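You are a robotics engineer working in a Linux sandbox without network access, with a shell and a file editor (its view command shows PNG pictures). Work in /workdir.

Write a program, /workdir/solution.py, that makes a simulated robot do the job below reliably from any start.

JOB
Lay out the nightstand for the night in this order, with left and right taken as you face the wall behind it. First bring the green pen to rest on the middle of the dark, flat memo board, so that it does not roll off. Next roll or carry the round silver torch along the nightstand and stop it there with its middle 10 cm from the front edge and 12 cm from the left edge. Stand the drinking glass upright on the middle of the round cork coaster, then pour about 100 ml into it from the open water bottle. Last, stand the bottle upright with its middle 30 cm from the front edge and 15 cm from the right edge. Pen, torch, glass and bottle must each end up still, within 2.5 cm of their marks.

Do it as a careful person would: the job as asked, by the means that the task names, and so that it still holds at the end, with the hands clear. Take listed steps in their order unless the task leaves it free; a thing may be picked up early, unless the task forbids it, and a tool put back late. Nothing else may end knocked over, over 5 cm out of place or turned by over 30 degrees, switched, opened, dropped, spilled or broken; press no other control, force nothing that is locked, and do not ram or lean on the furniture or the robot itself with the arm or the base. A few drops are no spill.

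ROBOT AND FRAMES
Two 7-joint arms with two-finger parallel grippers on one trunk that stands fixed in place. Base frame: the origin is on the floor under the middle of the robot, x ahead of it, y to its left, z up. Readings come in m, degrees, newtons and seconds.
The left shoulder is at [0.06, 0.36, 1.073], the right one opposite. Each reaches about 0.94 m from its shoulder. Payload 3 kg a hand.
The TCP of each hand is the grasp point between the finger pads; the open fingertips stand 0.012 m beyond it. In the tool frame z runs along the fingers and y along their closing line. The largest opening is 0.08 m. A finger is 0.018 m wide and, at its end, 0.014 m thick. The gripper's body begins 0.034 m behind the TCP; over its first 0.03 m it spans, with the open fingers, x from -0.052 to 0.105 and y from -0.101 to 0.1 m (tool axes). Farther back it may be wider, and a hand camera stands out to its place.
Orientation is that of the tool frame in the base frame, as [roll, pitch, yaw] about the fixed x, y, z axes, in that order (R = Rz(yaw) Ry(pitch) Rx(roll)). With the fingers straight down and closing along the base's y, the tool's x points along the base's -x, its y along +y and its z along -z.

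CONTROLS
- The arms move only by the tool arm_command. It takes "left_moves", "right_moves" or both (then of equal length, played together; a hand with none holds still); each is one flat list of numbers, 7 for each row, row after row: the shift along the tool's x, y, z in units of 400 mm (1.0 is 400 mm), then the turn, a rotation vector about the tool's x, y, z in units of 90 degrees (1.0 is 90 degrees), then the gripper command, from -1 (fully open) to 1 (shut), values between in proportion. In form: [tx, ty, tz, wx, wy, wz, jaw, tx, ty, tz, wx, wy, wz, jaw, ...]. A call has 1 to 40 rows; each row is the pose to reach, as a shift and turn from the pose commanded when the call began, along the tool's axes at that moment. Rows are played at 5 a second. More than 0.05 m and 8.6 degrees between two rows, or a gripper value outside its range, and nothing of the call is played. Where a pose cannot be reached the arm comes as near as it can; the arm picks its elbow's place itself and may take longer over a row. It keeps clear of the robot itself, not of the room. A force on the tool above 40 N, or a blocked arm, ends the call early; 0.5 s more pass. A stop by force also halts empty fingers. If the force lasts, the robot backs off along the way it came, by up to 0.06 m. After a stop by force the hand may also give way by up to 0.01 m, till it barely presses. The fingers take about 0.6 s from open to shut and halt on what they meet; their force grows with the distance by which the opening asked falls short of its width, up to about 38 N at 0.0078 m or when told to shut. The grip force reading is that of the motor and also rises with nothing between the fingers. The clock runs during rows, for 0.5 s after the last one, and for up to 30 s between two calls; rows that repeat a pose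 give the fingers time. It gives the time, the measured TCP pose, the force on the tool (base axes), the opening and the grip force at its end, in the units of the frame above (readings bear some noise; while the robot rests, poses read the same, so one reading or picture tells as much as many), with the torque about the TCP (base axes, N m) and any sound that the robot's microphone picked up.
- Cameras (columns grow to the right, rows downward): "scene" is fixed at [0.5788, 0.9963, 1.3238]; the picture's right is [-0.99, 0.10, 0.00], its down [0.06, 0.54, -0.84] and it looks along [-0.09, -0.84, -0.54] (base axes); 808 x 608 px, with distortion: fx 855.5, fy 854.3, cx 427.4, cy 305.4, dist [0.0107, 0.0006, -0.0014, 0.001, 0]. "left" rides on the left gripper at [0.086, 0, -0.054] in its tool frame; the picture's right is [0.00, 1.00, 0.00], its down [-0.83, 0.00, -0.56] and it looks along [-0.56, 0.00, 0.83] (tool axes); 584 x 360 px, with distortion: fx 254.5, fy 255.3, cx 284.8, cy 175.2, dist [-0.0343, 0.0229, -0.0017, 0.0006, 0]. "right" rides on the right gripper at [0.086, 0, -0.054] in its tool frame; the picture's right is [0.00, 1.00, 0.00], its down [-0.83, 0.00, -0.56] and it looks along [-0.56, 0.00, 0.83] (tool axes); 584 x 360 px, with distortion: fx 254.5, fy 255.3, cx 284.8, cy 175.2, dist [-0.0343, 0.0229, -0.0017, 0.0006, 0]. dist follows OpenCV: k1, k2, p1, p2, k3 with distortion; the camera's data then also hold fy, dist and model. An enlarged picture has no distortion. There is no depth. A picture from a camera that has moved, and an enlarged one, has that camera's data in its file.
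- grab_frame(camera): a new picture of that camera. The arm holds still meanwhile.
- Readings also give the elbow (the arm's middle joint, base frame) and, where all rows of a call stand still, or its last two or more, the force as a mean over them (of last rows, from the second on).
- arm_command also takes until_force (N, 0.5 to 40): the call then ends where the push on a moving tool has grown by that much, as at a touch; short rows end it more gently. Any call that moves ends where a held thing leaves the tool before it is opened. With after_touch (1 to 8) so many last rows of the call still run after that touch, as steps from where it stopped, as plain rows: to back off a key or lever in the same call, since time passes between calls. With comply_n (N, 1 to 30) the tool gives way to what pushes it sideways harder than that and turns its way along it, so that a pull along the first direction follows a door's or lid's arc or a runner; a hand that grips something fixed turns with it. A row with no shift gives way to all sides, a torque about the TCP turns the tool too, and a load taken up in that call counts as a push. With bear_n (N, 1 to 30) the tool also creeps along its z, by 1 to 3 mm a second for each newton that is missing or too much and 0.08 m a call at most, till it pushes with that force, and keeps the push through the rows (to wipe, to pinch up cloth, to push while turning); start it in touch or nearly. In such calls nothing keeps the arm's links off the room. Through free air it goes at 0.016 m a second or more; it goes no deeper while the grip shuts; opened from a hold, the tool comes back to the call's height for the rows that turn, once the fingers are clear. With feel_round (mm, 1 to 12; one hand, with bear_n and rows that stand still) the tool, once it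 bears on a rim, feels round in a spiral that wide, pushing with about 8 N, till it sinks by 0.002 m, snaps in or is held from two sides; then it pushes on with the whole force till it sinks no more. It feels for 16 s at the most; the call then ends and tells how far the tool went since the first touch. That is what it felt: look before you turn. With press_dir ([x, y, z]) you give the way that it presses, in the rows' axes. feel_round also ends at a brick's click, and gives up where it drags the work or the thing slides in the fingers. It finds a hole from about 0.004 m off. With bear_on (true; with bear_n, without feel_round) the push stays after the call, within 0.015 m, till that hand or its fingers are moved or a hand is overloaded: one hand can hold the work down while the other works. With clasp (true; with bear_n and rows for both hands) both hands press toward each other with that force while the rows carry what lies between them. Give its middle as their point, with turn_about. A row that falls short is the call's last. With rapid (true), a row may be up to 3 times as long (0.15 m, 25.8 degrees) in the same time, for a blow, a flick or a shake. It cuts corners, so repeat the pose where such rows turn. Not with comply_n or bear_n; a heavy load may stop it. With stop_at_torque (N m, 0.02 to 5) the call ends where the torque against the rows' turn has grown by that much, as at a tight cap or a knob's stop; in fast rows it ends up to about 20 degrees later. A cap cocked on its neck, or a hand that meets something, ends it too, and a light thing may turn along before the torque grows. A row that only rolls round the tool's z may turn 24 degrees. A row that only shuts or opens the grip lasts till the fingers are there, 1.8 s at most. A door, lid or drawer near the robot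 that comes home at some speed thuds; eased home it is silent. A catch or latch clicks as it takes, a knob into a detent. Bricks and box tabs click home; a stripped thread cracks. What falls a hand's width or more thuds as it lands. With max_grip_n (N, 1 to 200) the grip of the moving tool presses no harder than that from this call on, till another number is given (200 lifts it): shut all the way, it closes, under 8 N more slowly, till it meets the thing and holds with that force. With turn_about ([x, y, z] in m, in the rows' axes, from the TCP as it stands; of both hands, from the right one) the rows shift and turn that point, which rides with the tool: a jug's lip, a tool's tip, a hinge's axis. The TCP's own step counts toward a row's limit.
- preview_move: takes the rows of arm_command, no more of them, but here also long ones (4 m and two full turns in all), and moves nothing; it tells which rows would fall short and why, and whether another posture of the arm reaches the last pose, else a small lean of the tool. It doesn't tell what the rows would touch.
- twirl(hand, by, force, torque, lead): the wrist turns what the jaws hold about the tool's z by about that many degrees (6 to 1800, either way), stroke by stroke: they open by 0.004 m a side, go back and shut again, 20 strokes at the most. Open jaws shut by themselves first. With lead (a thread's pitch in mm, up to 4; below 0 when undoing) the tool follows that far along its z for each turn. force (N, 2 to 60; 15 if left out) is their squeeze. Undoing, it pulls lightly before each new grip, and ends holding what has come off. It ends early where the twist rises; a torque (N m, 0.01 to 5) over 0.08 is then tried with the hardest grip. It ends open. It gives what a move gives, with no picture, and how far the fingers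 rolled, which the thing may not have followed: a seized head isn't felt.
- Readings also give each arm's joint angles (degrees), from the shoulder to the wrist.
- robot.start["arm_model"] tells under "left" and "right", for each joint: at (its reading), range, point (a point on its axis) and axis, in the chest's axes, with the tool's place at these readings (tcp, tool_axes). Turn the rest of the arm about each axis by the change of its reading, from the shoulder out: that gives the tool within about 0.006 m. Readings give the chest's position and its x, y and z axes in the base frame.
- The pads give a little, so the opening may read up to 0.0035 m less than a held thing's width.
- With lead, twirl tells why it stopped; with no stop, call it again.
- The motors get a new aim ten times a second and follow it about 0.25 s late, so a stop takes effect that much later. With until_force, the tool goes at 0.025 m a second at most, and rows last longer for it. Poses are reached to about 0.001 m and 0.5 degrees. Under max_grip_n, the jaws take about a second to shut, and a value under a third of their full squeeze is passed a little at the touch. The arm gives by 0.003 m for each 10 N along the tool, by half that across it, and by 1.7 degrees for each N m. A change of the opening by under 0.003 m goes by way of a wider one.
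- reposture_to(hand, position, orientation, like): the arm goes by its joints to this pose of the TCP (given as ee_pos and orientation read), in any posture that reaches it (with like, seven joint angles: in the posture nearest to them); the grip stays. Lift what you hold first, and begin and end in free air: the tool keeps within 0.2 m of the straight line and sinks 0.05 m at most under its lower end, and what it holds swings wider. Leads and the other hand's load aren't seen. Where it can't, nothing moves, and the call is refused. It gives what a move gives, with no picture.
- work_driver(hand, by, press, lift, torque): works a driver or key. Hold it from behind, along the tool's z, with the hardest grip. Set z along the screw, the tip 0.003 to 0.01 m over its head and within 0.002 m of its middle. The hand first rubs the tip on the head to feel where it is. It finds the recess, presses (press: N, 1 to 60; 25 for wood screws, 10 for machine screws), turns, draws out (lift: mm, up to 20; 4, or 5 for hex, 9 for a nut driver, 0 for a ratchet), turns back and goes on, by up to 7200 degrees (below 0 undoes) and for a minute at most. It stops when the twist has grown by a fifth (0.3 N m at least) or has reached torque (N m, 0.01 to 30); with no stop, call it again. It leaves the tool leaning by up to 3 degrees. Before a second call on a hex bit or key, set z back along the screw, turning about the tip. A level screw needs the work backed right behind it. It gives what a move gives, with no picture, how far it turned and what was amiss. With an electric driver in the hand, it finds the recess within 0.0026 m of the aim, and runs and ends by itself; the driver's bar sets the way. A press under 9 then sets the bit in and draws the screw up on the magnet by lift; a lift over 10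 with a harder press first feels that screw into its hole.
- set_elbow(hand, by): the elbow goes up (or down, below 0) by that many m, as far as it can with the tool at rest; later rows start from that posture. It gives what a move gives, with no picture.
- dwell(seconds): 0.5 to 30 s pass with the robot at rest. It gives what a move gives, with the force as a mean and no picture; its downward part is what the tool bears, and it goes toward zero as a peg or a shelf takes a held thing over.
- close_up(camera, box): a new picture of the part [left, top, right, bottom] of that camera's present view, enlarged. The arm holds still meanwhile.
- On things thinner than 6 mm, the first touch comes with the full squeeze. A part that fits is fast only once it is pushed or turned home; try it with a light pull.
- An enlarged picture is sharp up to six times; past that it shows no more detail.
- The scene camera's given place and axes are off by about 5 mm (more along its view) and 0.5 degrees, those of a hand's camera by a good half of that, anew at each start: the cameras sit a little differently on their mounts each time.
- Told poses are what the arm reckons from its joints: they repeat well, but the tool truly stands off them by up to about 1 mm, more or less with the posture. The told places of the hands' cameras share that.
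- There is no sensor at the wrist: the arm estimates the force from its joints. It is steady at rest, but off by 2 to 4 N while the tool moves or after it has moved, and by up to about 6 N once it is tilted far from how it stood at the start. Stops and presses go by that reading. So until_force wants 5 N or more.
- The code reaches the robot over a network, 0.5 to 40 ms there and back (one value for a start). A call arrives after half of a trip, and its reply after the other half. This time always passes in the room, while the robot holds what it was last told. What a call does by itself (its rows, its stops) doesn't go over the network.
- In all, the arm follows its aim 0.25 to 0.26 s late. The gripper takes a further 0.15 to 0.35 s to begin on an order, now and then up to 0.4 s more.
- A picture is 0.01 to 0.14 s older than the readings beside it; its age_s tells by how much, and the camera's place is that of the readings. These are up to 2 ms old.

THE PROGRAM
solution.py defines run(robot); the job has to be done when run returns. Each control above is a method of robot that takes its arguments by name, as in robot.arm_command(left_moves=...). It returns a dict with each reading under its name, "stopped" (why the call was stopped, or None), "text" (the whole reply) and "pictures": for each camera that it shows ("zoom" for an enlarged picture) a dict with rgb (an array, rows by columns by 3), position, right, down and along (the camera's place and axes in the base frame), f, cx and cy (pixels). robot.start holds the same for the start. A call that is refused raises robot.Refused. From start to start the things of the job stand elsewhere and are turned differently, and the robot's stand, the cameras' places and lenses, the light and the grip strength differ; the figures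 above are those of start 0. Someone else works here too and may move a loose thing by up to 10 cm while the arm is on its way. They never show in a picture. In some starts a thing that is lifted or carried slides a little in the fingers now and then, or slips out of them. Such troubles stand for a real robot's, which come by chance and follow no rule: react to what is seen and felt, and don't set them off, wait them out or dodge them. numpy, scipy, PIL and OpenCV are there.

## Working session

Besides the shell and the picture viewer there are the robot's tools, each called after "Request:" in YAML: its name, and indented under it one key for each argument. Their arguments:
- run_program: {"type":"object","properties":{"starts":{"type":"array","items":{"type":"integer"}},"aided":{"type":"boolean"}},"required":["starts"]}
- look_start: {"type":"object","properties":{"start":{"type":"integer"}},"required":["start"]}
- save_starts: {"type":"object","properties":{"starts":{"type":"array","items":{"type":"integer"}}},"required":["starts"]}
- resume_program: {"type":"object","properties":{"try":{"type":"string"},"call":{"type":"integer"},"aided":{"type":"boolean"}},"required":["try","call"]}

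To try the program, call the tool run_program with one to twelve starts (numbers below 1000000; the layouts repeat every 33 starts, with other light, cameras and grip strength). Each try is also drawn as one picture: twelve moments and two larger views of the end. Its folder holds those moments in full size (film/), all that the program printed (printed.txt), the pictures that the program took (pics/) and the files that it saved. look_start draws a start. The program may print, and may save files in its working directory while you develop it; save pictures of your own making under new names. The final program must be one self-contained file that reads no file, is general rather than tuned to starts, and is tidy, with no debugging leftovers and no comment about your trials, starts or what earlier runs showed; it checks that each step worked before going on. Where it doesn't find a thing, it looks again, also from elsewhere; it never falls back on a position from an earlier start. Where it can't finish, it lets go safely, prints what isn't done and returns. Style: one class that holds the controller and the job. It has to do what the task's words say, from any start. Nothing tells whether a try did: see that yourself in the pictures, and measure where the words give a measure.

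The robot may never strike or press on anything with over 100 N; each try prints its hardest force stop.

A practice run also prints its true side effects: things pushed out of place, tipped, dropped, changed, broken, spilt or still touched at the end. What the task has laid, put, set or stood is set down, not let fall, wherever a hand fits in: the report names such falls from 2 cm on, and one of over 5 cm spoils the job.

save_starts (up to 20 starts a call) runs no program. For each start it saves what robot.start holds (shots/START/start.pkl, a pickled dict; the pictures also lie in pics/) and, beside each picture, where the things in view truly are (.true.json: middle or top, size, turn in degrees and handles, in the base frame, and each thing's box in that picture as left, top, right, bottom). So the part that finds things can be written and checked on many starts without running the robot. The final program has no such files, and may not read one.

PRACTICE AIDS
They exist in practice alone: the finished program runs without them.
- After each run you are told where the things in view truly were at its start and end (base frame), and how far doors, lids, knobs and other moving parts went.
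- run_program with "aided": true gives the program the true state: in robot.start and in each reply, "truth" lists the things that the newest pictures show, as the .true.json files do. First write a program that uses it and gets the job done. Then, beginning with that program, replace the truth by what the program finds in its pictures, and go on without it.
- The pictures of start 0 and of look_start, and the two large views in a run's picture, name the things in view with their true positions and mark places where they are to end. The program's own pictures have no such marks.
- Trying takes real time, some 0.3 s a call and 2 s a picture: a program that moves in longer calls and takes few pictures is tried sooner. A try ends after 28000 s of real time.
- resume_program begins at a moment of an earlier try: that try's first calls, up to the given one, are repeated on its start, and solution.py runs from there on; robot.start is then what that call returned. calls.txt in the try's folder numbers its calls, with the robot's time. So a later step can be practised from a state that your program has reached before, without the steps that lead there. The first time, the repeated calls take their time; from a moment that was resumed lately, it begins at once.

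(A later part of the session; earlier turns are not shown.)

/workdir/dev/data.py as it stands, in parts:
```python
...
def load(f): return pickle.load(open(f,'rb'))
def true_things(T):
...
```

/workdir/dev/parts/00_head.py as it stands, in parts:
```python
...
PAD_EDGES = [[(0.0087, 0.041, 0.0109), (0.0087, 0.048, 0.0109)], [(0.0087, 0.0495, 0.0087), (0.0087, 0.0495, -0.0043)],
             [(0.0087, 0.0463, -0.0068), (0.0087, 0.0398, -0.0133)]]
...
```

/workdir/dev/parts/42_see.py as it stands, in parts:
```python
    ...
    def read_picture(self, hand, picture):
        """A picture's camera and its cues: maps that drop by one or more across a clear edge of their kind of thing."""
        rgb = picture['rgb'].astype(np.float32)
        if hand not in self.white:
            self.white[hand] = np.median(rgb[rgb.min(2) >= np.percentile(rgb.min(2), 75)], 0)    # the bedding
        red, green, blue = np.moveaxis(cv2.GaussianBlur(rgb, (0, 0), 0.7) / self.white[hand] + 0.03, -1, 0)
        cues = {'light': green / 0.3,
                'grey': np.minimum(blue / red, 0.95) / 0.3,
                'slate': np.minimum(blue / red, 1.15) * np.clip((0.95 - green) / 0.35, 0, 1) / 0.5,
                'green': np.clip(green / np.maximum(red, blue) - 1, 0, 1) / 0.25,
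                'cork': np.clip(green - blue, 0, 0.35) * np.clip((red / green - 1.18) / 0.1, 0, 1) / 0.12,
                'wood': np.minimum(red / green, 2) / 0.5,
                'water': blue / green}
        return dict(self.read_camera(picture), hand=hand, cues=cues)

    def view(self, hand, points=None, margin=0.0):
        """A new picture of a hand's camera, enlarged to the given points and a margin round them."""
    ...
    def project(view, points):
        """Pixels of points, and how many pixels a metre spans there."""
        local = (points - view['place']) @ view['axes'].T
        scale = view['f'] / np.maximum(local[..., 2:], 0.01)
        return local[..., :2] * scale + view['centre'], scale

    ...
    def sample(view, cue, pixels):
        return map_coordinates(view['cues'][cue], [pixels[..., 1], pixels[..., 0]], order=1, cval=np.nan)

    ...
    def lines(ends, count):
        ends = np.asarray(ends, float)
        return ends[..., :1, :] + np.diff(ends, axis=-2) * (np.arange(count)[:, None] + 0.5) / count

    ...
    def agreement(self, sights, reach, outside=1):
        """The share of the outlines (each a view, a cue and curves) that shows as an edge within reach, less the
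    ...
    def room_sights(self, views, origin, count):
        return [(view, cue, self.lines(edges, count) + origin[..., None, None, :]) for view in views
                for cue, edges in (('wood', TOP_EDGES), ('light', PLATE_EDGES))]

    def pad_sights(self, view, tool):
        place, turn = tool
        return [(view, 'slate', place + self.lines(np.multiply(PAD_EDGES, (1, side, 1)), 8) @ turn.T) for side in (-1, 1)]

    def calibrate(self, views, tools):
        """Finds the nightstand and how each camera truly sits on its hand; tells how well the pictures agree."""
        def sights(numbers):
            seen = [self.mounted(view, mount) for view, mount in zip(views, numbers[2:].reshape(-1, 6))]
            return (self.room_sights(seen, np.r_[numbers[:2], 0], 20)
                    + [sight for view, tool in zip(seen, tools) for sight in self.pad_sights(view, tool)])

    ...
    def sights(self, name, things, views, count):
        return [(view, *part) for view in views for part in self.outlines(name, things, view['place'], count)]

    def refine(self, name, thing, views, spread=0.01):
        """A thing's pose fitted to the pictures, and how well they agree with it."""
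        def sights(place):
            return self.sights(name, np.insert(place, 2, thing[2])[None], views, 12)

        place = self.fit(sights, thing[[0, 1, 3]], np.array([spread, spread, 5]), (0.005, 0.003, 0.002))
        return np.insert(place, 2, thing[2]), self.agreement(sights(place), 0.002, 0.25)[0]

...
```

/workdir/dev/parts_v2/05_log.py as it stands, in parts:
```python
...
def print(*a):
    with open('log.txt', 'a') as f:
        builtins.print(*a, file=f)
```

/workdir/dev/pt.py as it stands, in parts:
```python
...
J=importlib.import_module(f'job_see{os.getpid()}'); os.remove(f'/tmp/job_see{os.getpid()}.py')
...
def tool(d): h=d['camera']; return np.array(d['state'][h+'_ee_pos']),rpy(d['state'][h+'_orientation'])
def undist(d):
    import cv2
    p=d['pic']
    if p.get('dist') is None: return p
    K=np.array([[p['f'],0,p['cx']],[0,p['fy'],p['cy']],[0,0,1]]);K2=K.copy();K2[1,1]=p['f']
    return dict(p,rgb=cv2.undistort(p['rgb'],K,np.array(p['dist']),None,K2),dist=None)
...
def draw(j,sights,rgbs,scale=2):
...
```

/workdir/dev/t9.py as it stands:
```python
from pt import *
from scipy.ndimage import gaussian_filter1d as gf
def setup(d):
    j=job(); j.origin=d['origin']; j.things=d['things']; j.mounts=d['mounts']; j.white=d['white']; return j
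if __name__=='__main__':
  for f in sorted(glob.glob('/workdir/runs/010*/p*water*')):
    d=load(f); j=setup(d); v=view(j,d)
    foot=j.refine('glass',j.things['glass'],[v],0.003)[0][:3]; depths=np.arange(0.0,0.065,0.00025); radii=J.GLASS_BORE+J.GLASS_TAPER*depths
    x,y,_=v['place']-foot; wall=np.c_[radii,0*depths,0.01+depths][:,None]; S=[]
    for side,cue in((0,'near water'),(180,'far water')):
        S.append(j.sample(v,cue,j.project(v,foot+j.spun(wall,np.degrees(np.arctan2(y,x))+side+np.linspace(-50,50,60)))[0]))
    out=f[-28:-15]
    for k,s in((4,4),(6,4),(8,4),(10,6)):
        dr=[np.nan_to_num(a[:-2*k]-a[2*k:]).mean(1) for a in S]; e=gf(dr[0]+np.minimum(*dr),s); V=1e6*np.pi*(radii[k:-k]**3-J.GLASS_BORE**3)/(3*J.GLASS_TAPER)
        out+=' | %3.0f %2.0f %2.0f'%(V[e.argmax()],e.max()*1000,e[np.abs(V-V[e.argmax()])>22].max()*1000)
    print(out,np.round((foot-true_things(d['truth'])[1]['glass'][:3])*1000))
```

```bash
cd /workdir/dev; python3 lg.py 016_start183 | cut -c1-700; python3 lg.py 016_start16 016_start17 016_start180 | sed -E 's/ s[0-9]+//g; s/ N\([a-z]+ [-0-9,]+ q[0-9]+\)//g; s/ ih\[[-0-9,]+\]//g; s/ RP//g' | grep -E "^##|STOP|MOVED|END| w[0-9]|#" | cut -c1-420
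```

```text
## 016_start183
 cal0.66 cal0.66 {origin [-0.3, -0.3]}
t=6 pen Ln39 L/torch-aside19 N(tor -5,-6,1 q56 #7) L/torch-aside18 s57(-2,-6,0 #8) s50(-3,-6,2 #9) s21(-2,-6,0 #10)
t=32 pen Ln40 L/torch-aside19 N(tor -2,-2,0 q55) L/torch-aside18 s52 s20 s31 g29.0 c10 T e4/28.3 [coa -1,-2,0 q42 #18] [tor -68,-72,-90 q31* #18] [tor -60,-68,-83 q34 #20]
t=90 pen L/pen-drag5 N(pen 1,-2,0 q94) L/pen-drag3 s95 s78 s74 {MOVED pen [0.048, 0.008, 0.0, 21.0] tilt 179} [coa -1,-2,0 q46 #26] [tor -68,-73,-90 q31 #26]
t=113 pen R7 N(pen -2,-1,0 q91) R6 s91 s88 s85 g8.5 c11 STOP<right row 20 (right hand): the held thing left the tool [-0.004  -0.0031  0.0023] [-1.2, -1.0, 0.2]> {MOVED board [-0.003, 0.012, 0.0, 1.0] tilt 0} [coa -1,-2,0 q45 #32] [pen 2,-1,-1 q51* #32] [tor -68,-72,-91 q29 #32] [pen 3,-1,-2 q46 #34] [tor -121,-94,-147 q34* #34] [tor 116,-105,-54 q41* #36]
t=161 pen R/pen-drag8 N(pen 0,1,0 q67) Rn11 N(pen 0,4,0 q55) Rn9 s54 s48(-0,8,0 #40) s51(-0,11,-0 #41) g8.3 c8 ih[-44,0,10] N(boa -1,1,1 q64) T e0/8.3 RP [coa -1,-2,0 q44 #44] [pen 1,0,-1 q50 #44] [tor -70,-72,-92 q31 #44]
t=192 torch L12 N(tor -69,-54,-55 q47* #45) [coa 0,-2,0 q45 #47] [pen 1,0,-1 q49 #47] [tor -69,-72,-92 q30 #47]
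t=207 torch L12 N(tor -68,-53,-55 q48* #48) L10 s21(-68,-71,-93 #49) s7(-71,-72,-91 #50) s1(-68,-72,-92 #51) g0.0 [coa 0,-3,0 q45 #53] [pen 1,0,-1 q51 #53] [tor -69,-72,-92 q30 #53]
t=233 torch L12 N(tor -68,-53,-56 q47* #54) L10 s22(-68,-71,-94 #55) s4(-66,-72,-94 #56) s-3(-71,-72,-89 #57) g0.0 [coa 0,-2,0 q44 #59] [pen 1,0,-1 q49 #59] [tor -69,-72,-92 q30 #59]
t=261 torch L12 N(tor -68,-53,-56 q46* #60) L10 s23(-68,-72,-94 #61) s7(-71,-72,-90 #62) s-6(-70,-71,-91 #63) g0.0 [coa -1,-2,0 q44 #65] [pen 1,0,-1 q51 #65] [tor -69,-72,-91 q30 #65] [tor -121,-95,-147 q34* #67] [tor 116,-105,-54 q40* #69]
t=303 torch {Not done: torch, glass, pour, bottle (not found: torch).} {Not seen at the last look: torch} {END t 303 cpu 100}
## 016_start165
 cal0.59 cal0.64 {origin [0.4, -0.1]} [tor 0,1,0 q51* #6]
t=17 pen R2 R0 {MOVED pen [0.035, 0.057, 0.0, -1.0] tilt 0}(-34,-57,2 #11) [tor 0,0,0 q52 #13]
t=33 pen L/pen-drag6 L/pen-drag4(-1,6,0 #17) {MOVED pen [-0.023, 0.004, 0.0, -20.0] tilt 54} [tor 0,1,0 q51 #19]
t=63 pen R2 R0(2,6,-0 #23) g9.3 c5 T e1/9.3 [pen 2,0,-1 q43 #26]
t=103 torch R2 R1 g29.1 c7 T e2/29.1 [pen 2,0,-1 q43 #32]
t=139 glass L2 L0 g5.1 c9 T e1/5.1 [pen 2,1,-1 q40 #39]
t=173 pour Rbody8 Rbody5 g55.5 c15 P[186,65]g10e17v20 w23/48/7@71.0 w38/46/9@75.0 w79/53/8@79.0 w101/49/9@80.9 w94/57/5 c13 T e1/55.5 [pen 2,0,-1 q41 #51]
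t=268 END {Done; the glass holds about 94 ml.} {END t 268 cpu 49}
## 016_start166
t=5 pen L2 L1 g9.2 c4 N(boa 0,5,2 q41 #11) T e3/9.2 [pen 1,0,-1 q51 #13]
t=41 torch R2 R1 g29.3 c6 T e2/29.3 [pen 1,1,-1 q47 #19]
t=74 glass L2 L0 g5.0 c9 T e1/5.0 [coa 0,1,0 q53 #26] [pen 1,0,-1 q48 #26]
t=107 pour Rbody5 Rbody3 g55.0 c17 P[186,50]g10e22v20 N(gla -1,7,0 q61 #31) w26/41/6@71.0 w45/44/7@75.0 w75/41/7@79.0 w109/38/5@81.3 w104/55/5 c12 T e2/55.0 [coa 0,1,0 q50 #38] [pen 0,0,-1 q49 #38]
t=202 END {Done; the glass holds about 104 ml.} {END t 202 cpu 34}
## 016_start169
t=6 pen L2 L1 g9.0 c5 STOP<left row 17 (left hand): the held thing left the tool [-0.0309  0.0302  0.0009] [-0.6, -1.2, -1.0]>
t=38 pen L/pen-drag17 L/pen-drag17 {MOVED pen [-0.01, 0.001, 0.0, -30.0] tilt 179}
t=67 pen L/pen-drag7 L/pen-drag6 {MOVED pen [-0.036, 0.015, 0.0, -38.0] tilt 177}
t=133 torch L2 N(tor 0,-8,1 q71 #32) L1(-1,-8,1 #33)(0,-9,2 #34) g29.4 c7 T e-0/29.1
t=170 glass L2 L0 g3.3 c9 T e1/3.3 [coa 0,1,0 q50 #44]
t=202 pour Rneck/bottle-aside8 Rneck/bottle-aside7 g31.8 c11 T T e19/23.4 [coa 0,1,0 q49 #50]
t=236 pour Rbody5 Rbody3 g54.0 c13 P[186,65]g10e16v20 w29/52/7@71.0 w46/53/10@75.0 w84/58/6@79.0 w91/56/2@80.4 w99/51/4@81.3 w98/56/4 c12 T e2/54.0 [coa 0,1,0 q52 #63]
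t=338 END {Done; the glass holds about 98 ml.} {END t 338 cpu 66}
## 016_start170
t=6 pen L2 L1 {MOVED torch [0.016, 0.076, 0.0, 3.0] tilt 0} {MOVED torch [-0.003, 0.002, 0.0, -3.0] tilt 2} g8.8 c4 N(boa 1,4,0 q18 #11) c5 T e2/8.8
t=42 pen R3 N(pen 1,5,0 q84 #14) R2(1,9,-0 #16) g8.8 c4 T e2/8.8
t=175 pour Rbody4 Rbody2 g55.6 c13 P[174,58]g10e22v20 N(gla -1,5,0 q58 #44) w18/54/11@71.0 w38/53/8@75.0 w78/46/10@79.0 w98/47/9@81.0 w91/69/8 c12 T T e14/54.8
t=266 END {Done; the glass holds about 91 ml.} {END t 266 cpu 46}
## 016_start171
t=5 pen L3 L2 g8.7 c6 N(boa 0,5,-1 q47 #11) T e2/8.7
t=43 torch L2 N(tor 0,-6,1 q83 #14) L1(0,-6,1 #15)(1,-7,1 #16) g29.1 c6 T e2/29.1
t=78 glass R1 R0 g3.9 c9 T e1/3.9 [pen 1,1,0 q54 #26]
t=110 pour Rbody7 Rbody5 g55.7 c14 P[186,58]g10e19v20 w22/44/14@71.0 w42/54/9@75.0 w81/46/12@79.0 w100/41/6@80.8 w93/65/4 c12 T e2/55.7 [pen 2,1,-1 q54 #38]
t=206 END {Done; the glass holds about 93 ml.} {END t 206 cpu 35}
## 016_start174
t=6 pen L3 L1 g8.8 c8 T e1/8.8 [pen -1,-1,-2 q39 #13]
t=47 torch L2 N(tor 1,-5,1 q75 #14) L1(0,-6,0 #16)(2,-8,1 #17) g29.0 c6 T e2/29.0 [pen -1,-1,-1 q40 #19]
t=81 glass L2 L0 g4.2 c9 T e3/3.2 [pen 0,-1,-2 q49 #26]
t=112 pour Lneck/bottle-aside8 Lneck/bottle-aside7 g33.3 c12 STOP<left row 7 (left hand): the held thing left the tool [-0.0004 -0.0001  0.0002] [2.2, -0.7, -1.3]> [pen 0,-1,-2 q51 #32]
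t=140 pour Lneck/bottle-aside12 Lneck/bottle-aside11 g32.9 c12 T e2/32.5 [pen 2,-1,-3 q47 #38]
t=183 pour Rbody4 Rbody2 g54.9 c13 P[174,58]g10e22v20 w25/42/12@71.0 w40/44/13@75.0 w76/40/12@79.0 w103/39/9@81.2 w96/67/5 c12 T e1/54.9 [pen -1,-1,-1 q38 #50]
t=273 END {Done; the glass holds about 96 ml.} {END t 273 cpu 59}
## 016_start180
 cal0.61 cal0.59 {origin [-2.6, -0.3]} [pen -2,1,0 q29* #6] [pen -2,1,0 q31 #8]
t=22 pen R4 R2(1,6,1 #12) g8.8 c4 N(boa -1,-33,1 q51* #13) c4 T e1/8.8 [pen 2,0,-4 q28 #15] [bot 0,5,0 q84 #15] [pen -1,1,-1 q29 #17] [pen 2,1,-1 q46 #19]
t=72 pen R4 R2(1,7,1 #23) g9.0 c4 T e2/9.0 [pen -1,0,0 q31 #26] [bot 0,5,0 q85 #26]
t=102 torch L2 N(tor 2,-6,0 q66* #27) L1(3,-6,0 #29)(3,-9,0 #30) g29.3 c6 T e2/29.3 [pen -1,0,0 q32 #32]
t=133 glass R1 R0 g5.0 c9 T e2/5.0 [coa 3,3,0 q41 #39] [pen -2,0,1 q31 #39] [bot 0,5,0 q83 #39] [gla 1,6,0 q69 #39]
t=166 pour Rbody4 Rbody2 g55.8 c14 P[174,58]g10e23v20 N(gla 3,5,0 q51 #44) w22/48/6@71.0 w44/56/3@75.0 w78/43/12@79.0 w101/43/5@81.0 w93/60/9 c12 T e1/55.5 [coa 1,4,0 q41 #51] [pen 0,0,0 q31 #51] [gla 1,6,0 q73 #51]
t=262 END {Done; the glass holds about 93 ml.} {END t 262 cpu 52}
```

```bash
cd /workdir/dev; cat > t16.py <<'E'
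from t9 import *
import cv2
def pair(run,n):
    ds=[load(glob.glob(f'/workdir/runs/{run}/p{k:03d}_*')[0]) for k in n]; j=setup(ds[0]); T={}
    for d in ds: T.update(true_things(d['truth'])[1])
    return j,ds,[view(j,d) for d in ds],T
def crops(j,ds,vs,name,t,cue,size=(330,250),pad=25):
    out=[]
    for d,v in zip(ds,vs):
        s=j.sights(name,t[None],[v],12); P=np.concatenate([j.project(v,x[2])[0].reshape(-1,2) for x in s]); c=(P.min(0)+P.max(0))/2; r=max(np.ptp(P,axis=0)/2*(1,size[0]/size[1]))+pad
        M=np.array([[size[0]/2/r,0,size[0]/2-c[0]*size[0]/2/r],[0,size[0]/2/r,size[1]/2-c[1]*size[0]/2/r]])
        im=cv2.warpAffine((255*(undist(d)['rgb']/255.)**0.7).astype(np.uint8),M,size,flags=cv2.INTER_CUBIC)
        cu=v['cues'][cue]; cu=np.dstack([cv2.warpAffine(np.clip(cu/max(np.percentile(cu,99.9),1)*255,0,255).astype(np.uint8),M,size)]*3)
        for p in P: cv2.circle(cu,tuple(np.round(M@np.r_[p,1]).astype(int).tolist()),1,(255,0,0),-1)
        out.append(np.vstack([im,cu]))
    return out
if __name__=='__main__':
    ims=[]
    j,ds,vs,T=pair('016_start183',(17,18)); print(j.refine('torch',T['torch'],vs),T['torch']); ims+=crops(j,ds,vs,'torch',T['torch'],'grey',pad=60)
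    j,ds,vs,T=pair('016_start180',(5,6)); t,q=j.refine('pen',T['pen'],vs); print(q,[int(100*j.agreement([x],0.002)[0]) for x in j.sights('pen',t[None],vs,12)],j.white); ims+=crops(j,ds,vs,'pen',T['pen'],'green')
    cv2.imwrite('m1.png',np.hstack(ims)[...,::-1])
E
python3 t16.py
```

```text
(array([0.7, 0. , 0.6, 0.4]), np.float64(0.6519190824280182)) [0.7 0.  0.6 0. ]
0.2959475563483782 [-31, -42, -46, 91, 99, 100] {'left': array([122., 133., 133.], dtype=float32), 'right': array([111., 120., 117.], dtype=float32)}
```

View /workdir/dev/m1.png

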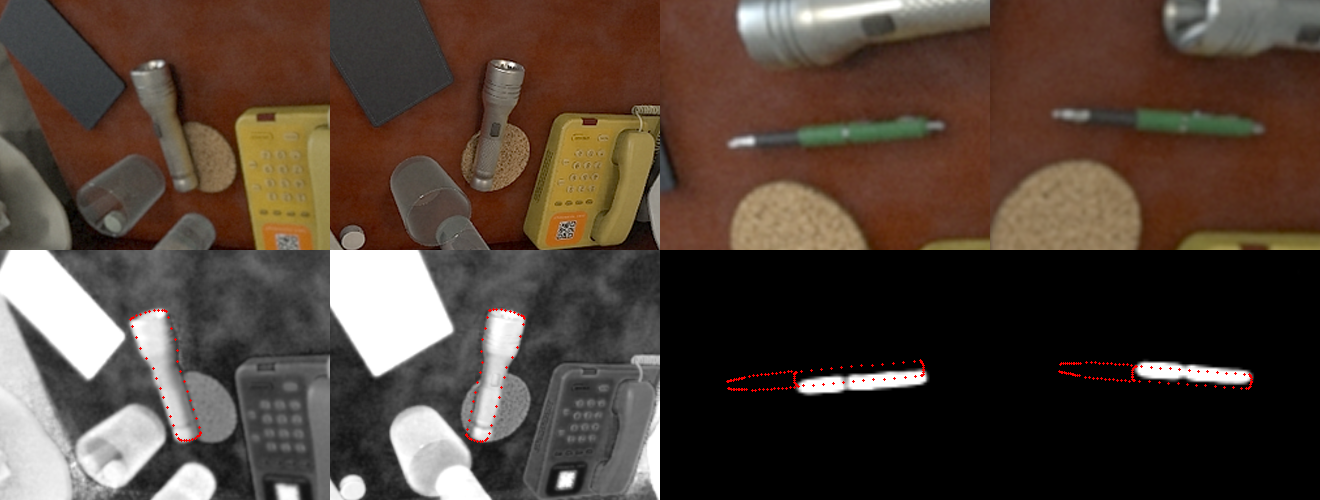

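```bash
cd /workdir/dev; cat > t17.py <<'E'
from t16 import *
run=sys.argv[1]; fs=sorted(glob.glob(f'/workdir/runs/{run}/p*find_night*'))[-2:]; c=[load(f) for f in fs]
s=load(sorted(glob.glob(f'/workdir/runs/{run}/p*survey*'))[0]); j=setup(s); print({h:np.round(m*1e3,1) for h,m in j.mounts.items()})
vs=[view(j,d) for d in c]; S=j.room_sights(vs,j.origin,20)+[x for v,d in zip(vs,c) for x in j.pad_sights(v,tool(d))]
for x in S: print(x[0]['hand'],x[1],[int(100*j.agreement([(x[0],x[1],x[2][[k]])],0.002)) for k in range(len(x[2]))])
cv2.imwrite('m1.png',np.vstack(draw(j,S,{d['camera']:undist(d)['rgb'] for d in c},2))[...,::-1])
E
python3 t17.py 016_start180
```

```text
{'left': array([ 2.1, -1.4,  3.2, -0.9,  2. , -1.4]), 'right': array([ 2. ,  2.8,  3.5,  2.2, -1.4, -2.1])}
left wood [6, -39, -99]
left light [-77, 63, -44, 0]
right wood [-100, 99, -100]
right light [-68, 45, 62, -61]
left slate [-63, 39, 12]
left slate [-100, -100, -99]
right slate [95, 100, 5]
right slate [100, 100, 100]
```

View /workdir/dev/m1.png

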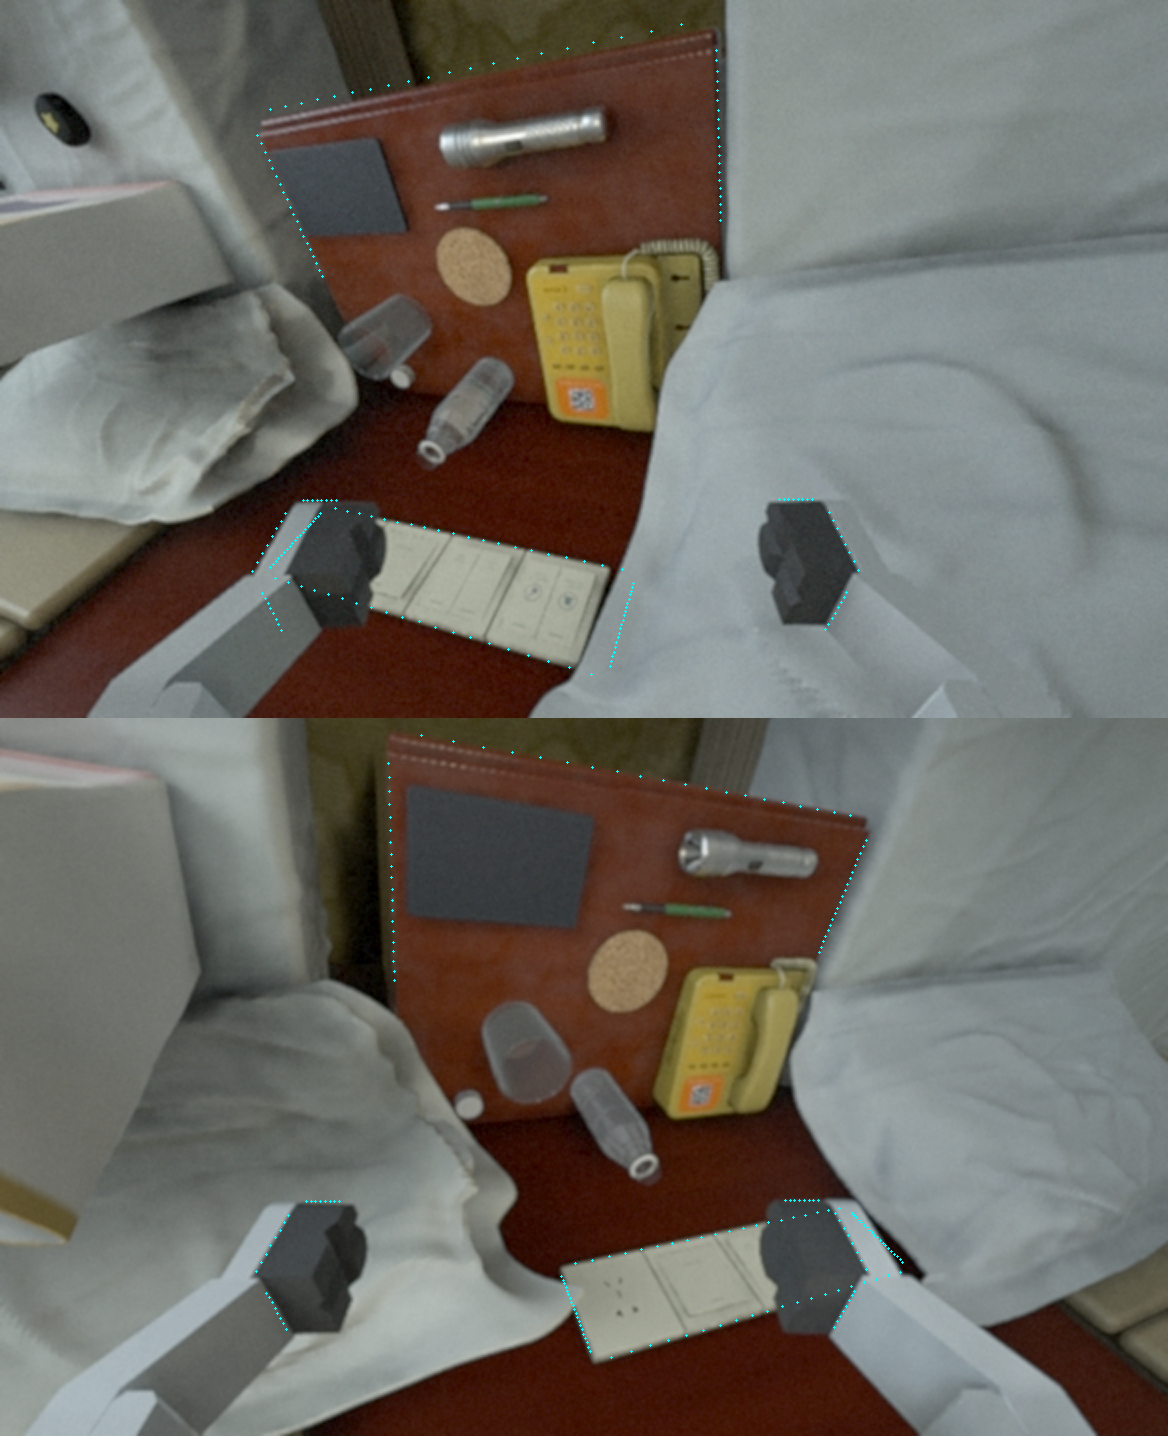

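```bash
cd /workdir/dev; cat > t18.py <<'E'
from t9 import *
runs=sorted(glob.glob('/workdir/runs/01[0126]_*'))[int(sys.argv[1])::2]; out=[]
for run in runs:
    cs=[load(f) for f in sorted(glob.glob(run+'/p*find_night*'))]; s=[load(f) for f in sorted(glob.glob(run+'/p*survey*'))[:2]]
    n=[load(sorted(glob.glob(run+f'/p*near_{k}*'))[0]) for k in('pen','glass','bottle') if glob.glob(run+f'/p*near_{k}*')]
    j=setup(s[0]); o,T=true_things(s[0]['truth']); T.update(true_things(s[1]['truth'])[1]); c=cs[-2:]; j.mounts={h:np.zeros(6) for h in J.HANDS}
    q=j.calibrate([view(j,d,False) for d in c],[tool(d) for d in c]); E=[]
    for d in s:
        v=view(j,d); E+=list(np.median([(j.refine(k,T[k],[v])[0]-T[k])[:2] for k in('glass','coaster','board') if k in T],0))
    N=[(j.refine(d['tag'][5:],true_things(d['truth'])[1][d['tag'][5:]],[view(j,d)])[0]-true_things(d['truth'])[1][d['tag'][5:]])[:2] for d in n if d['tag'][5:] in true_things(d['truth'])[1]]
    out.append(np.r_[int(run[-3:]),q*100,(j.origin-o)[:2]*1e3,np.array(E)*1e3,np.abs(N).max()*1e3])
pickle.dump(out,open(f'/tmp/t18_{sys.argv[1]}.pkl','wb'))
E
cat > t18.sh <<'E'
export OMP_NUM_THREADS=1; python3 t18.py 0 & python3 t18.py 1; wait
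python3 -c "
import pickle,numpy as np
np.set_printoptions(precision=1,suppress=True,linewidth=150)
A=np.array(sum((pickle.load(open(f'/tmp/t18_{k}.pkl','rb')) for k in (0,1)),[]))
print('q, origin xy, left xy, right xy, near'); print('mean',A[:,1:].mean(0)); print('std ',A[:,1:].std(0)); print(A[np.argsort(-np.abs(A[:,2:]).max(1))[:4]])"
E
bash t18.sh
python3 - <<'E'
p='parts/42_see.py'; s=open(p).read()
s=s.replace("""        cues = {'light': green / 0.3,
""","""        cues = {'light': green / 0.3, 'dark': -np.log(green) / 0.6,
""")
s=s.replace("""        return [(view, 'slate', place + self.lines(np.multiply(PAD_EDGES, (1, side, 1)), 8) @ turn.T) for side in (-1, 1)]""",
"""        return [(view, 'dark', place + self.lines(np.multiply(PAD_EDGES, (1, side, 1)), 8) @ turn.T) for side in (-1, 1)]""")
open(p,'w').write(s)
E
bash t18.sh
```

```text
Traceback (most recent call last):
  File "/workdir/dev/t18.py", line 11, in <module>
    out.append(np.r_[int(run[-3:]),q*100,(j.origin-o)[:2]*1e3,np.array(E)*1e3,np.abs(N).max()*1e3])
                                                                              ~~~~~~~~~~~~~^^
ValueError: zero-size array to reduction operation maximum which has no identity
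Traceback (most recent call last):
  File "<string>", line 4, in <module>
    A=np.array(sum((pickle.load(open(f'/tmp/t18_{k}.pkl','rb')) for k in (0,1)),[]))
               ~~~^^^^^^^^^^^^^^^^^^^^^^^^^^^^^^^^^^^^^^^^^^^^^^^^^^^^^^^^^^^^^^^^^
  File "<string>", line 4, in <genexpr>
    A=np.array(sum((pickle.load(open(f'/tmp/t18_{k}.pkl','rb')) for k in (0,1)),[]))
                                ~~~~^^^^^^^^^^^^^^^^^^^^^^^^^^
FileNotFoundError: [Errno 2] No such file or directory: '/tmp/t18_1.pkl'
Traceback (most recent call last):
  File "/workdir/dev/t18.py", line 11, in <module>
    out.append(np.r_[int(run[-3:]),q*100,(j.origin-o)[:2]*1e3,np.array(E)*1e3,np.abs(N).max()*1e3])
                                                                              ~~~~~~~~~~~~~^^
ValueError: zero-size array to reduction operation maximum which has no identity
Traceback (most recent call last):
  File "<string>", line 4, in <module>
    A=np.array(sum((pickle.load(open(f'/tmp/t18_{k}.pkl','rb')) for k in (0,1)),[]))
               ~~~^^^^^^^^^^^^^^^^^^^^^^^^^^^^^^^^^^^^^^^^^^^^^^^^^^^^^^^^^^^^^^^^^
  File "<string>", line 4, in <genexpr>
    A=np.array(sum((pickle.load(open(f'/tmp/t18_{k}.pkl','rb')) for k in (0,1)),[]))
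                                ~~~~^^^^^^^^^^^^^^^^^^^^^^^^^^
FileNotFoundError: [Errno 2] No such file or directory: '/tmp/t18_1.pkl'
```

```bash
cd /workdir/dev; sed -i 's/np.abs(N).max()\*1e3/np.abs(N or [0]).max()*1e3/' t18.py; cat > t19.py <<'E'
from t9 import *
P=[];F=[];B=[]
for run in sorted(glob.glob('/workdir/runs/01[0126]_*')):
    s=load(sorted(glob.glob(run+'/p*survey*'))[0]); j=setup(s); T=true_things(s['truth'])[1]
    for f in sorted(glob.glob(run+'/p*find_night*'))[-2:]:
        d=load(f); v=view(j,d); p,R=tool(d); g=lambda pts:np.nanmedian(j.sample(v,'light',j.project(v,np.array(pts))[0]))*0.3
        for side in(-1,1):
            P.append(g([p+R@(0.009,side*0.044,z) for z in(0.005,0,-0.003)])); F.append(g([p+R@(0.009,side*0.052,z) for z in(0.004,0,-0.004)]))
        B.append(g([T['board'][:3]+(0,0,.007)]))
for n,a in(('pad',P),('finger',F),('board',B)): print(n,np.round(np.nanpercentile(a,[0,10,50,90,100]),2).tolist())
E
python3 t19.py; echo dark; bash t18.sh; sed -i "s/return \[(view, 'dark', place/return [(view, 'slate', place/" parts/42_see.py; echo slate; bash t18.sh
```

```text
pad [0.22, 0.25, 0.31, 0.38, 0.73]
finger [0.1, 0.86, 1.11, 1.3, 1.39]
board [0.23, 0.26, 0.29, 0.35, 0.39]
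dark
q, origin xy, left xy, right xy, near
mean [61.4 -2.1 -0.2 -1.2 -0.5 -2.3  0.4  2.2]
std  [3.7 1.  0.5 1.  0.7 0.9 0.5 0.9]
[[150.   61.4  -3.6  -0.1  -2.4   0.   -4.5   0.    0. ]
 [174.   59.8  -3.5   0.3  -2.7  -0.2  -4.1  -0.4   3.6]
 [123.   58.5  -2.7  -1.   -1.2  -0.2  -2.6   0.2   3.6]
 [166.   59.3  -1.3  -0.5  -0.5  -0.4  -1.3   0.4   3.5]]
slate
q, origin xy, left xy, right xy, near
mean [65.  -1.  -0.2  0.1 -0.2 -1.3  0.4  2. ]
std  [3.4 0.9 0.5 1.2 0.7 0.9 0.6 0.8]
[[123.   62.   -1.3  -1.    0.1  -0.2  -1.4   0.1   4. ]
 [150.   65.1  -2.2  -0.2  -1.3   0.   -3.5   0.    0. ]
 [180.   59.2  -2.7  -0.3   3.5   1.7  -2.4   0.7   2. ]
 [174.   63.7  -2.2   0.1  -1.6  -0.3  -3.2  -0.7   3. ]]
```

```bash
cd /workdir/dev; ls; ls parts; wc -l parts/*; cat parts/00_head.py
```

```text
__pycache__
all.txt
base.py
build.sh
buildlog.sh
bundle.py
carve.npz
carve.py
col.py
d1.txt
d2.txt
data.py
dbg.py
dbg2.py
digest.py
dry.sh
fake.py
jig.txt
job_dry.py
kin.py
lg.py
m1.png
m2.png
mont.py
mounts.pkl
mounts0.pkl
mounts1.pkl
parts
parts_v1
parts_v2
pourcalc.py
pt.py
rect.py
st.py
summ.py
t1.py
t10.py
t11.py
t12.py
t13.py
t14.py
t15.py
t16.py
t17.py
t18.py
t18.sh
t19.py
t2.py
t3.py
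t4.py
t5.py
t6.py
t7.py
t8.py
t9.py
tr.py
unwrap.py
00_head.py
05_log.py
10_geom.py
20_plan.py
30_ctrl.py
40_see.py
41_aided.py
42_see.py
45_pour.py
46_pourtest.py
50_job.py
60_collect.py
70_logged.py
80_water.py
  127 parts/00_head.py
    8 parts/05_log.py
  214 parts/10_geom.py
  217 parts/20_plan.py
   71 parts/30_ctrl.py
   25 parts/40_see.py
   56 parts/41_aided.py
  263 parts/42_see.py
   94 parts/45_pour.py
   70 parts/46_pourtest.py
  168 parts/50_job.py
   23 parts/60_collect.py
   89 parts/70_logged.py
   27 parts/80_water.py
 1452 total
"""Lays out a nightstand: pen on the memo board, torch on its mark, glass on the coaster, a pour, bottle on its mark.

A pose is [x, y, z, heading, pitch, lean_x, lean_y] in m and degrees: the fingers point straight down, are pitched
toward the heading and then leaned by a level rotation vector. A thing is [x, y, z of its foot, yaw]. Places on the
nightstand (u, v) count from the middle of its front edge, u toward the wall and v to the left.
"""
from collections import namedtuple
from contextlib import suppress
from itertools import product

import cv2
import numpy as np
from scipy.ndimage import gaussian_filter1d, map_coordinates
from scipy.optimize import least_squares
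from scipy.spatial.transform import Rotation

HANDS = ('left', 'right')
OTHER = {'left': 'right', 'right': 'left'}
HEADINGS = {'left': (-225, 95), 'right': (-95, 225)}
# Poses from which the hands overlook the nightstand, counted from its front edge; they wait at the first pair.
STATIONS = [{'left': [0.09, 0.3, 0.99, -10, 0, -20, 0], 'right': [0.09, -0.27, 1.0, 10, 0, 20, 0]},
            {'left': [0.07, 0.19, 1.0, -5, 0, -8, 0], 'right': [0.07, -0.16, 1.0, 5, 0, 8, 0]},
            {'left': [0.17, 0.24, 0.98, -10, -18, -14, 0], 'right': [0.17, -0.2, 0.98, 10, -18, 14, 0]}]
WIDE, SHUT = 0.08, 0.0004

TOP, DEPTH, WIDTH = 0.55, 0.40, 0.55
MARKS = {'torch': (0.10, WIDTH / 2 - 0.12), 'bottle': (0.30, 0.15 - WIDTH / 2)}
THINGS = ('board', 'coaster', 'pen', 'torch', 'bottle', 'glass')
RESTS_ON = {'pen': 'board', 'glass': 'coaster'}
STEPS = ('pen', 'torch', 'glass', 'pour', 'bottle')
ON_MARK, MOST_GOES = 0.015, 16
POUR_ML, POUR_SLACK = 100, 15
GLASS_FLOOR, GLASS_BORE, GLASS_TAPER = 0.01, 0.0325, 0.0485    # inside: height, radius there, and its growth with height
WATER_EDGE = 0.026    # the least step in colour that counts as the water's edge
TILT_YIELD = ((66, 71, 75, 79, 82, 86), (0, 24, 42, 72, 102, 145))    # ml that have run out of the bottle at these tilts

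# Round things: places along the axis and the radius at each. Lying ones have their axis at the given height.
PROFILES = {
    'pen': ([-0.071, -0.054, 0.072], [0.001, 0.005, 0.005]),
    'torch': ([-0.083, -0.04, -0.025, 0.083], [0.022, 0.022, 0.0155, 0.0155]),
    'coaster': ([0, 0.006], [0.05, 0.05]),
    'glass': ([0, 0.092], [0.0355, 0.04]),
    'bottle': ([0, 0.108, 0.12, 0.131, 0.142, 0.152, 0.157, 0.1595, 0.162, 0.175],
               [0.028, 0.028, 0.0255, 0.021, 0.017, 0.0135, 0.0125, 0.0152, 0.0124, 0.0124]),
}
LYING = {'pen': 0.006, 'torch': 0.0205}
SAG = {'torch': 0.05}    # its thin end lies lower
BOARD = (0.11, 0.172)
THICKNESS = {'board': 0.007, 'coaster': 0.006}

# How the round things show: for each part its cue, its profile, and whether each of its two ends has an edge.
PARTS = {
    'pen': [('green', ([-0.018, 0.061], [0.004, 0.004]), (1, 1)), ('grey', ([-0.052, -0.02], [0.004, 0.0045]), (0, 0)),
            ('light', ([-0.068, -0.054], [0.002, 0.0035]), (0, 0))],
    'torch': [('grey', ([-0.083, -0.04, -0.025, 0.082], [0.0212, 0.0212, 0.0153, 0.0153]), (1, 1))],
    'coaster': [('cork', PROFILES['coaster'], (1, 1))],
    'glass': [('grey', PROFILES['glass'], (1, 1))],
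    'bottle': [('grey', ([0, 0.108, 0.12, 0.131, 0.152], [0.0287, 0.0287, 0.026, 0.0217, 0.014]), (1, 0)),
               ('light', ([0.158, 0.16], [0.0152, 0.0152]), (1, 1))],
}
# Straight edges that tell where the nightstand is and how the cameras sit: its top and the switch plate over it in
# (u, v, z), and a finger's dark pad in the tool frame.
TOP_EDGES = [[(0.001, -0.26, 0.535), (0.001, 0.26, 0.535)], [(0.02, -0.274, 0.546), (0.22, -0.274, 0.546)],
             [(0.02, 0.276, 0.546), (0.17, 0.276, 0.546)]]
PLATE_EDGES = [[(0.402, -0.14, 0.778), (0.402, 0.22, 0.778)], [(0.406, -0.14, 0.866), (0.406, 0.22, 0.866)],
               [(0.404, -0.147, 0.785), (0.404, -0.147, 0.86)], [(0.404, 0.2235, 0.785), (0.404, 0.2235, 0.86)]]
PAD_EDGES = [[(0.0087, 0.041, 0.0109), (0.0087, 0.048, 0.0109)], [(0.0087, 0.0495, 0.0087), (0.0087, 0.0495, -0.0043)],
             [(0.0087, 0.0463, -0.0068), (0.0087, 0.0398, -0.0133)]]

# How well pictures must agree with a thing: at a new place, at a place where it was seen before, and on the way in.
SURE, SURE_AGAIN = 0.6, 0.3
STILL_THERE = {'pen': 0.35, 'torch': 0.25, 'glass': 0.45, 'bottle': 0.14}

# Kinds of hold: the squeeze in N, and the least and greatest opening that tell of a good one.
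HOLDS = {'pen': (25, 0.005, 0.0135), 'torch': (40, 0.024, 0.036), 'rim': (40, SHUT, 0.009),
         'neck': (40, 0.02, 0.037), 'body': (40, 0.049, 0.059)}
# Grips to try on each thing: kind, opening on the way in, and how unwelcome it is. A fence drags and does not hold.
GRIPS = {
    'pen': (('pen', 0.026, 0), ('pen', 0.018, 1.5), ('fence', 0.033, 3), ('fence', 0.044, 3)),
    'torch': (('torch', 0.052, 0), ('torch', 0.042, 1.5)),
    'glass': (('rim', 0.026, 0),),
    'bottle': (('neck', 0.056, 0), ('neck', 0.044, 1.5), ('body', WIDE, 1)),
}
# Things are carried low, this far over the board's top: enough for one that slides down in the fingers.
LEAST_RISE = {'pen': 0.006, 'torch': 0.011, 'glass': 0.02, 'bottle': 0.026}

# What stands round the things, as blocks (low corner, high corner, slanted faces as normal and point) in (u, v, z).
FURNITURE = [
    ((0.408, -2, 0), (2, 2, 2), []),                                                         # wall
    ((0.397, -0.16, 0.765), (2, 0.3, 0.88), []),                                             # light switches
    ((0.19, 0.065, 0), (0.39, 0.26, 2), [((-0.113, 0, 1), (0.216, 0, 0.583))]),              # telephone
    ((0.203, 0.161, 0), (0.38, 0.211, 2), [((-0.113, 0, 1), (0.203, 0, 0.614))]),            # its handset
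    ((0.176, 0.185, 0), (0.2, 0.28, 0.59), []),                                              # its cord
    ((0.352, -0.213, 0), (0.388, -0.177, 0.567), []),                                        # the bottle's lid
    ((0.22, -2, 0), (2, -0.19, 0.9), [((-0.66, 0.75, 0), (0.343, -0.19, 0))]),               # right pillow
    ((0.205, 0.205, 0), (2, 2, 0.97), [((-0.913, 0, 0.407), (0.205, 0, 0.58))]),             # left pillow
    ((-2, 0.28, 0), (2, 2, 0.575), []),                                                      # left bed
    ((-2, -2, 0), (2, -0.3, 0.575), []),                                                     # right bed
    ((-0.02, -2, 0), (0.22, -0.42, 0.95), []),                                               # bag on the bed
    ((-0.2, -2, 0), (0.2, -0.52, 1.09), []),                                                 # its handles
]
STAND = ((-2, -0.5, 0), (0.165, 0.5, 0.74), [])
# Gaps that a plan may leave: the least of all, the least without a last resort's price, and more than it ever needs.
GRAZE, SAFE, ROOMY = -0.003, 0.002, 0.02
LAST_RESORT = 25

Plan = namedtuple('Plan', 'cost name hand grip purpose pours way entry')


class NightstandJob:
    def __init__(self, robot):
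        self.robot = robot
        self.state = robot.start
        self.chains = {hand: self.read_chain(hand) for hand in HANDS}
        self.pose = {hand: self.read_pose(hand) for hand in HANDS}
        self.opening = {hand: WIDE for hand in HANDS}
        self.postures = {}
        self.origin = np.array([0.38, 0.0, 0.0])
        self.mounts = {hand: np.zeros(6) for hand in HANDS}
        self.white = {}
        self.things = {}
        self.unseen = list(THINGS)
        self.doubted = {}
        self.detours = dict.fromkeys(GRIPS, 0)
        self.held = None
        self.poured = 0.0
```

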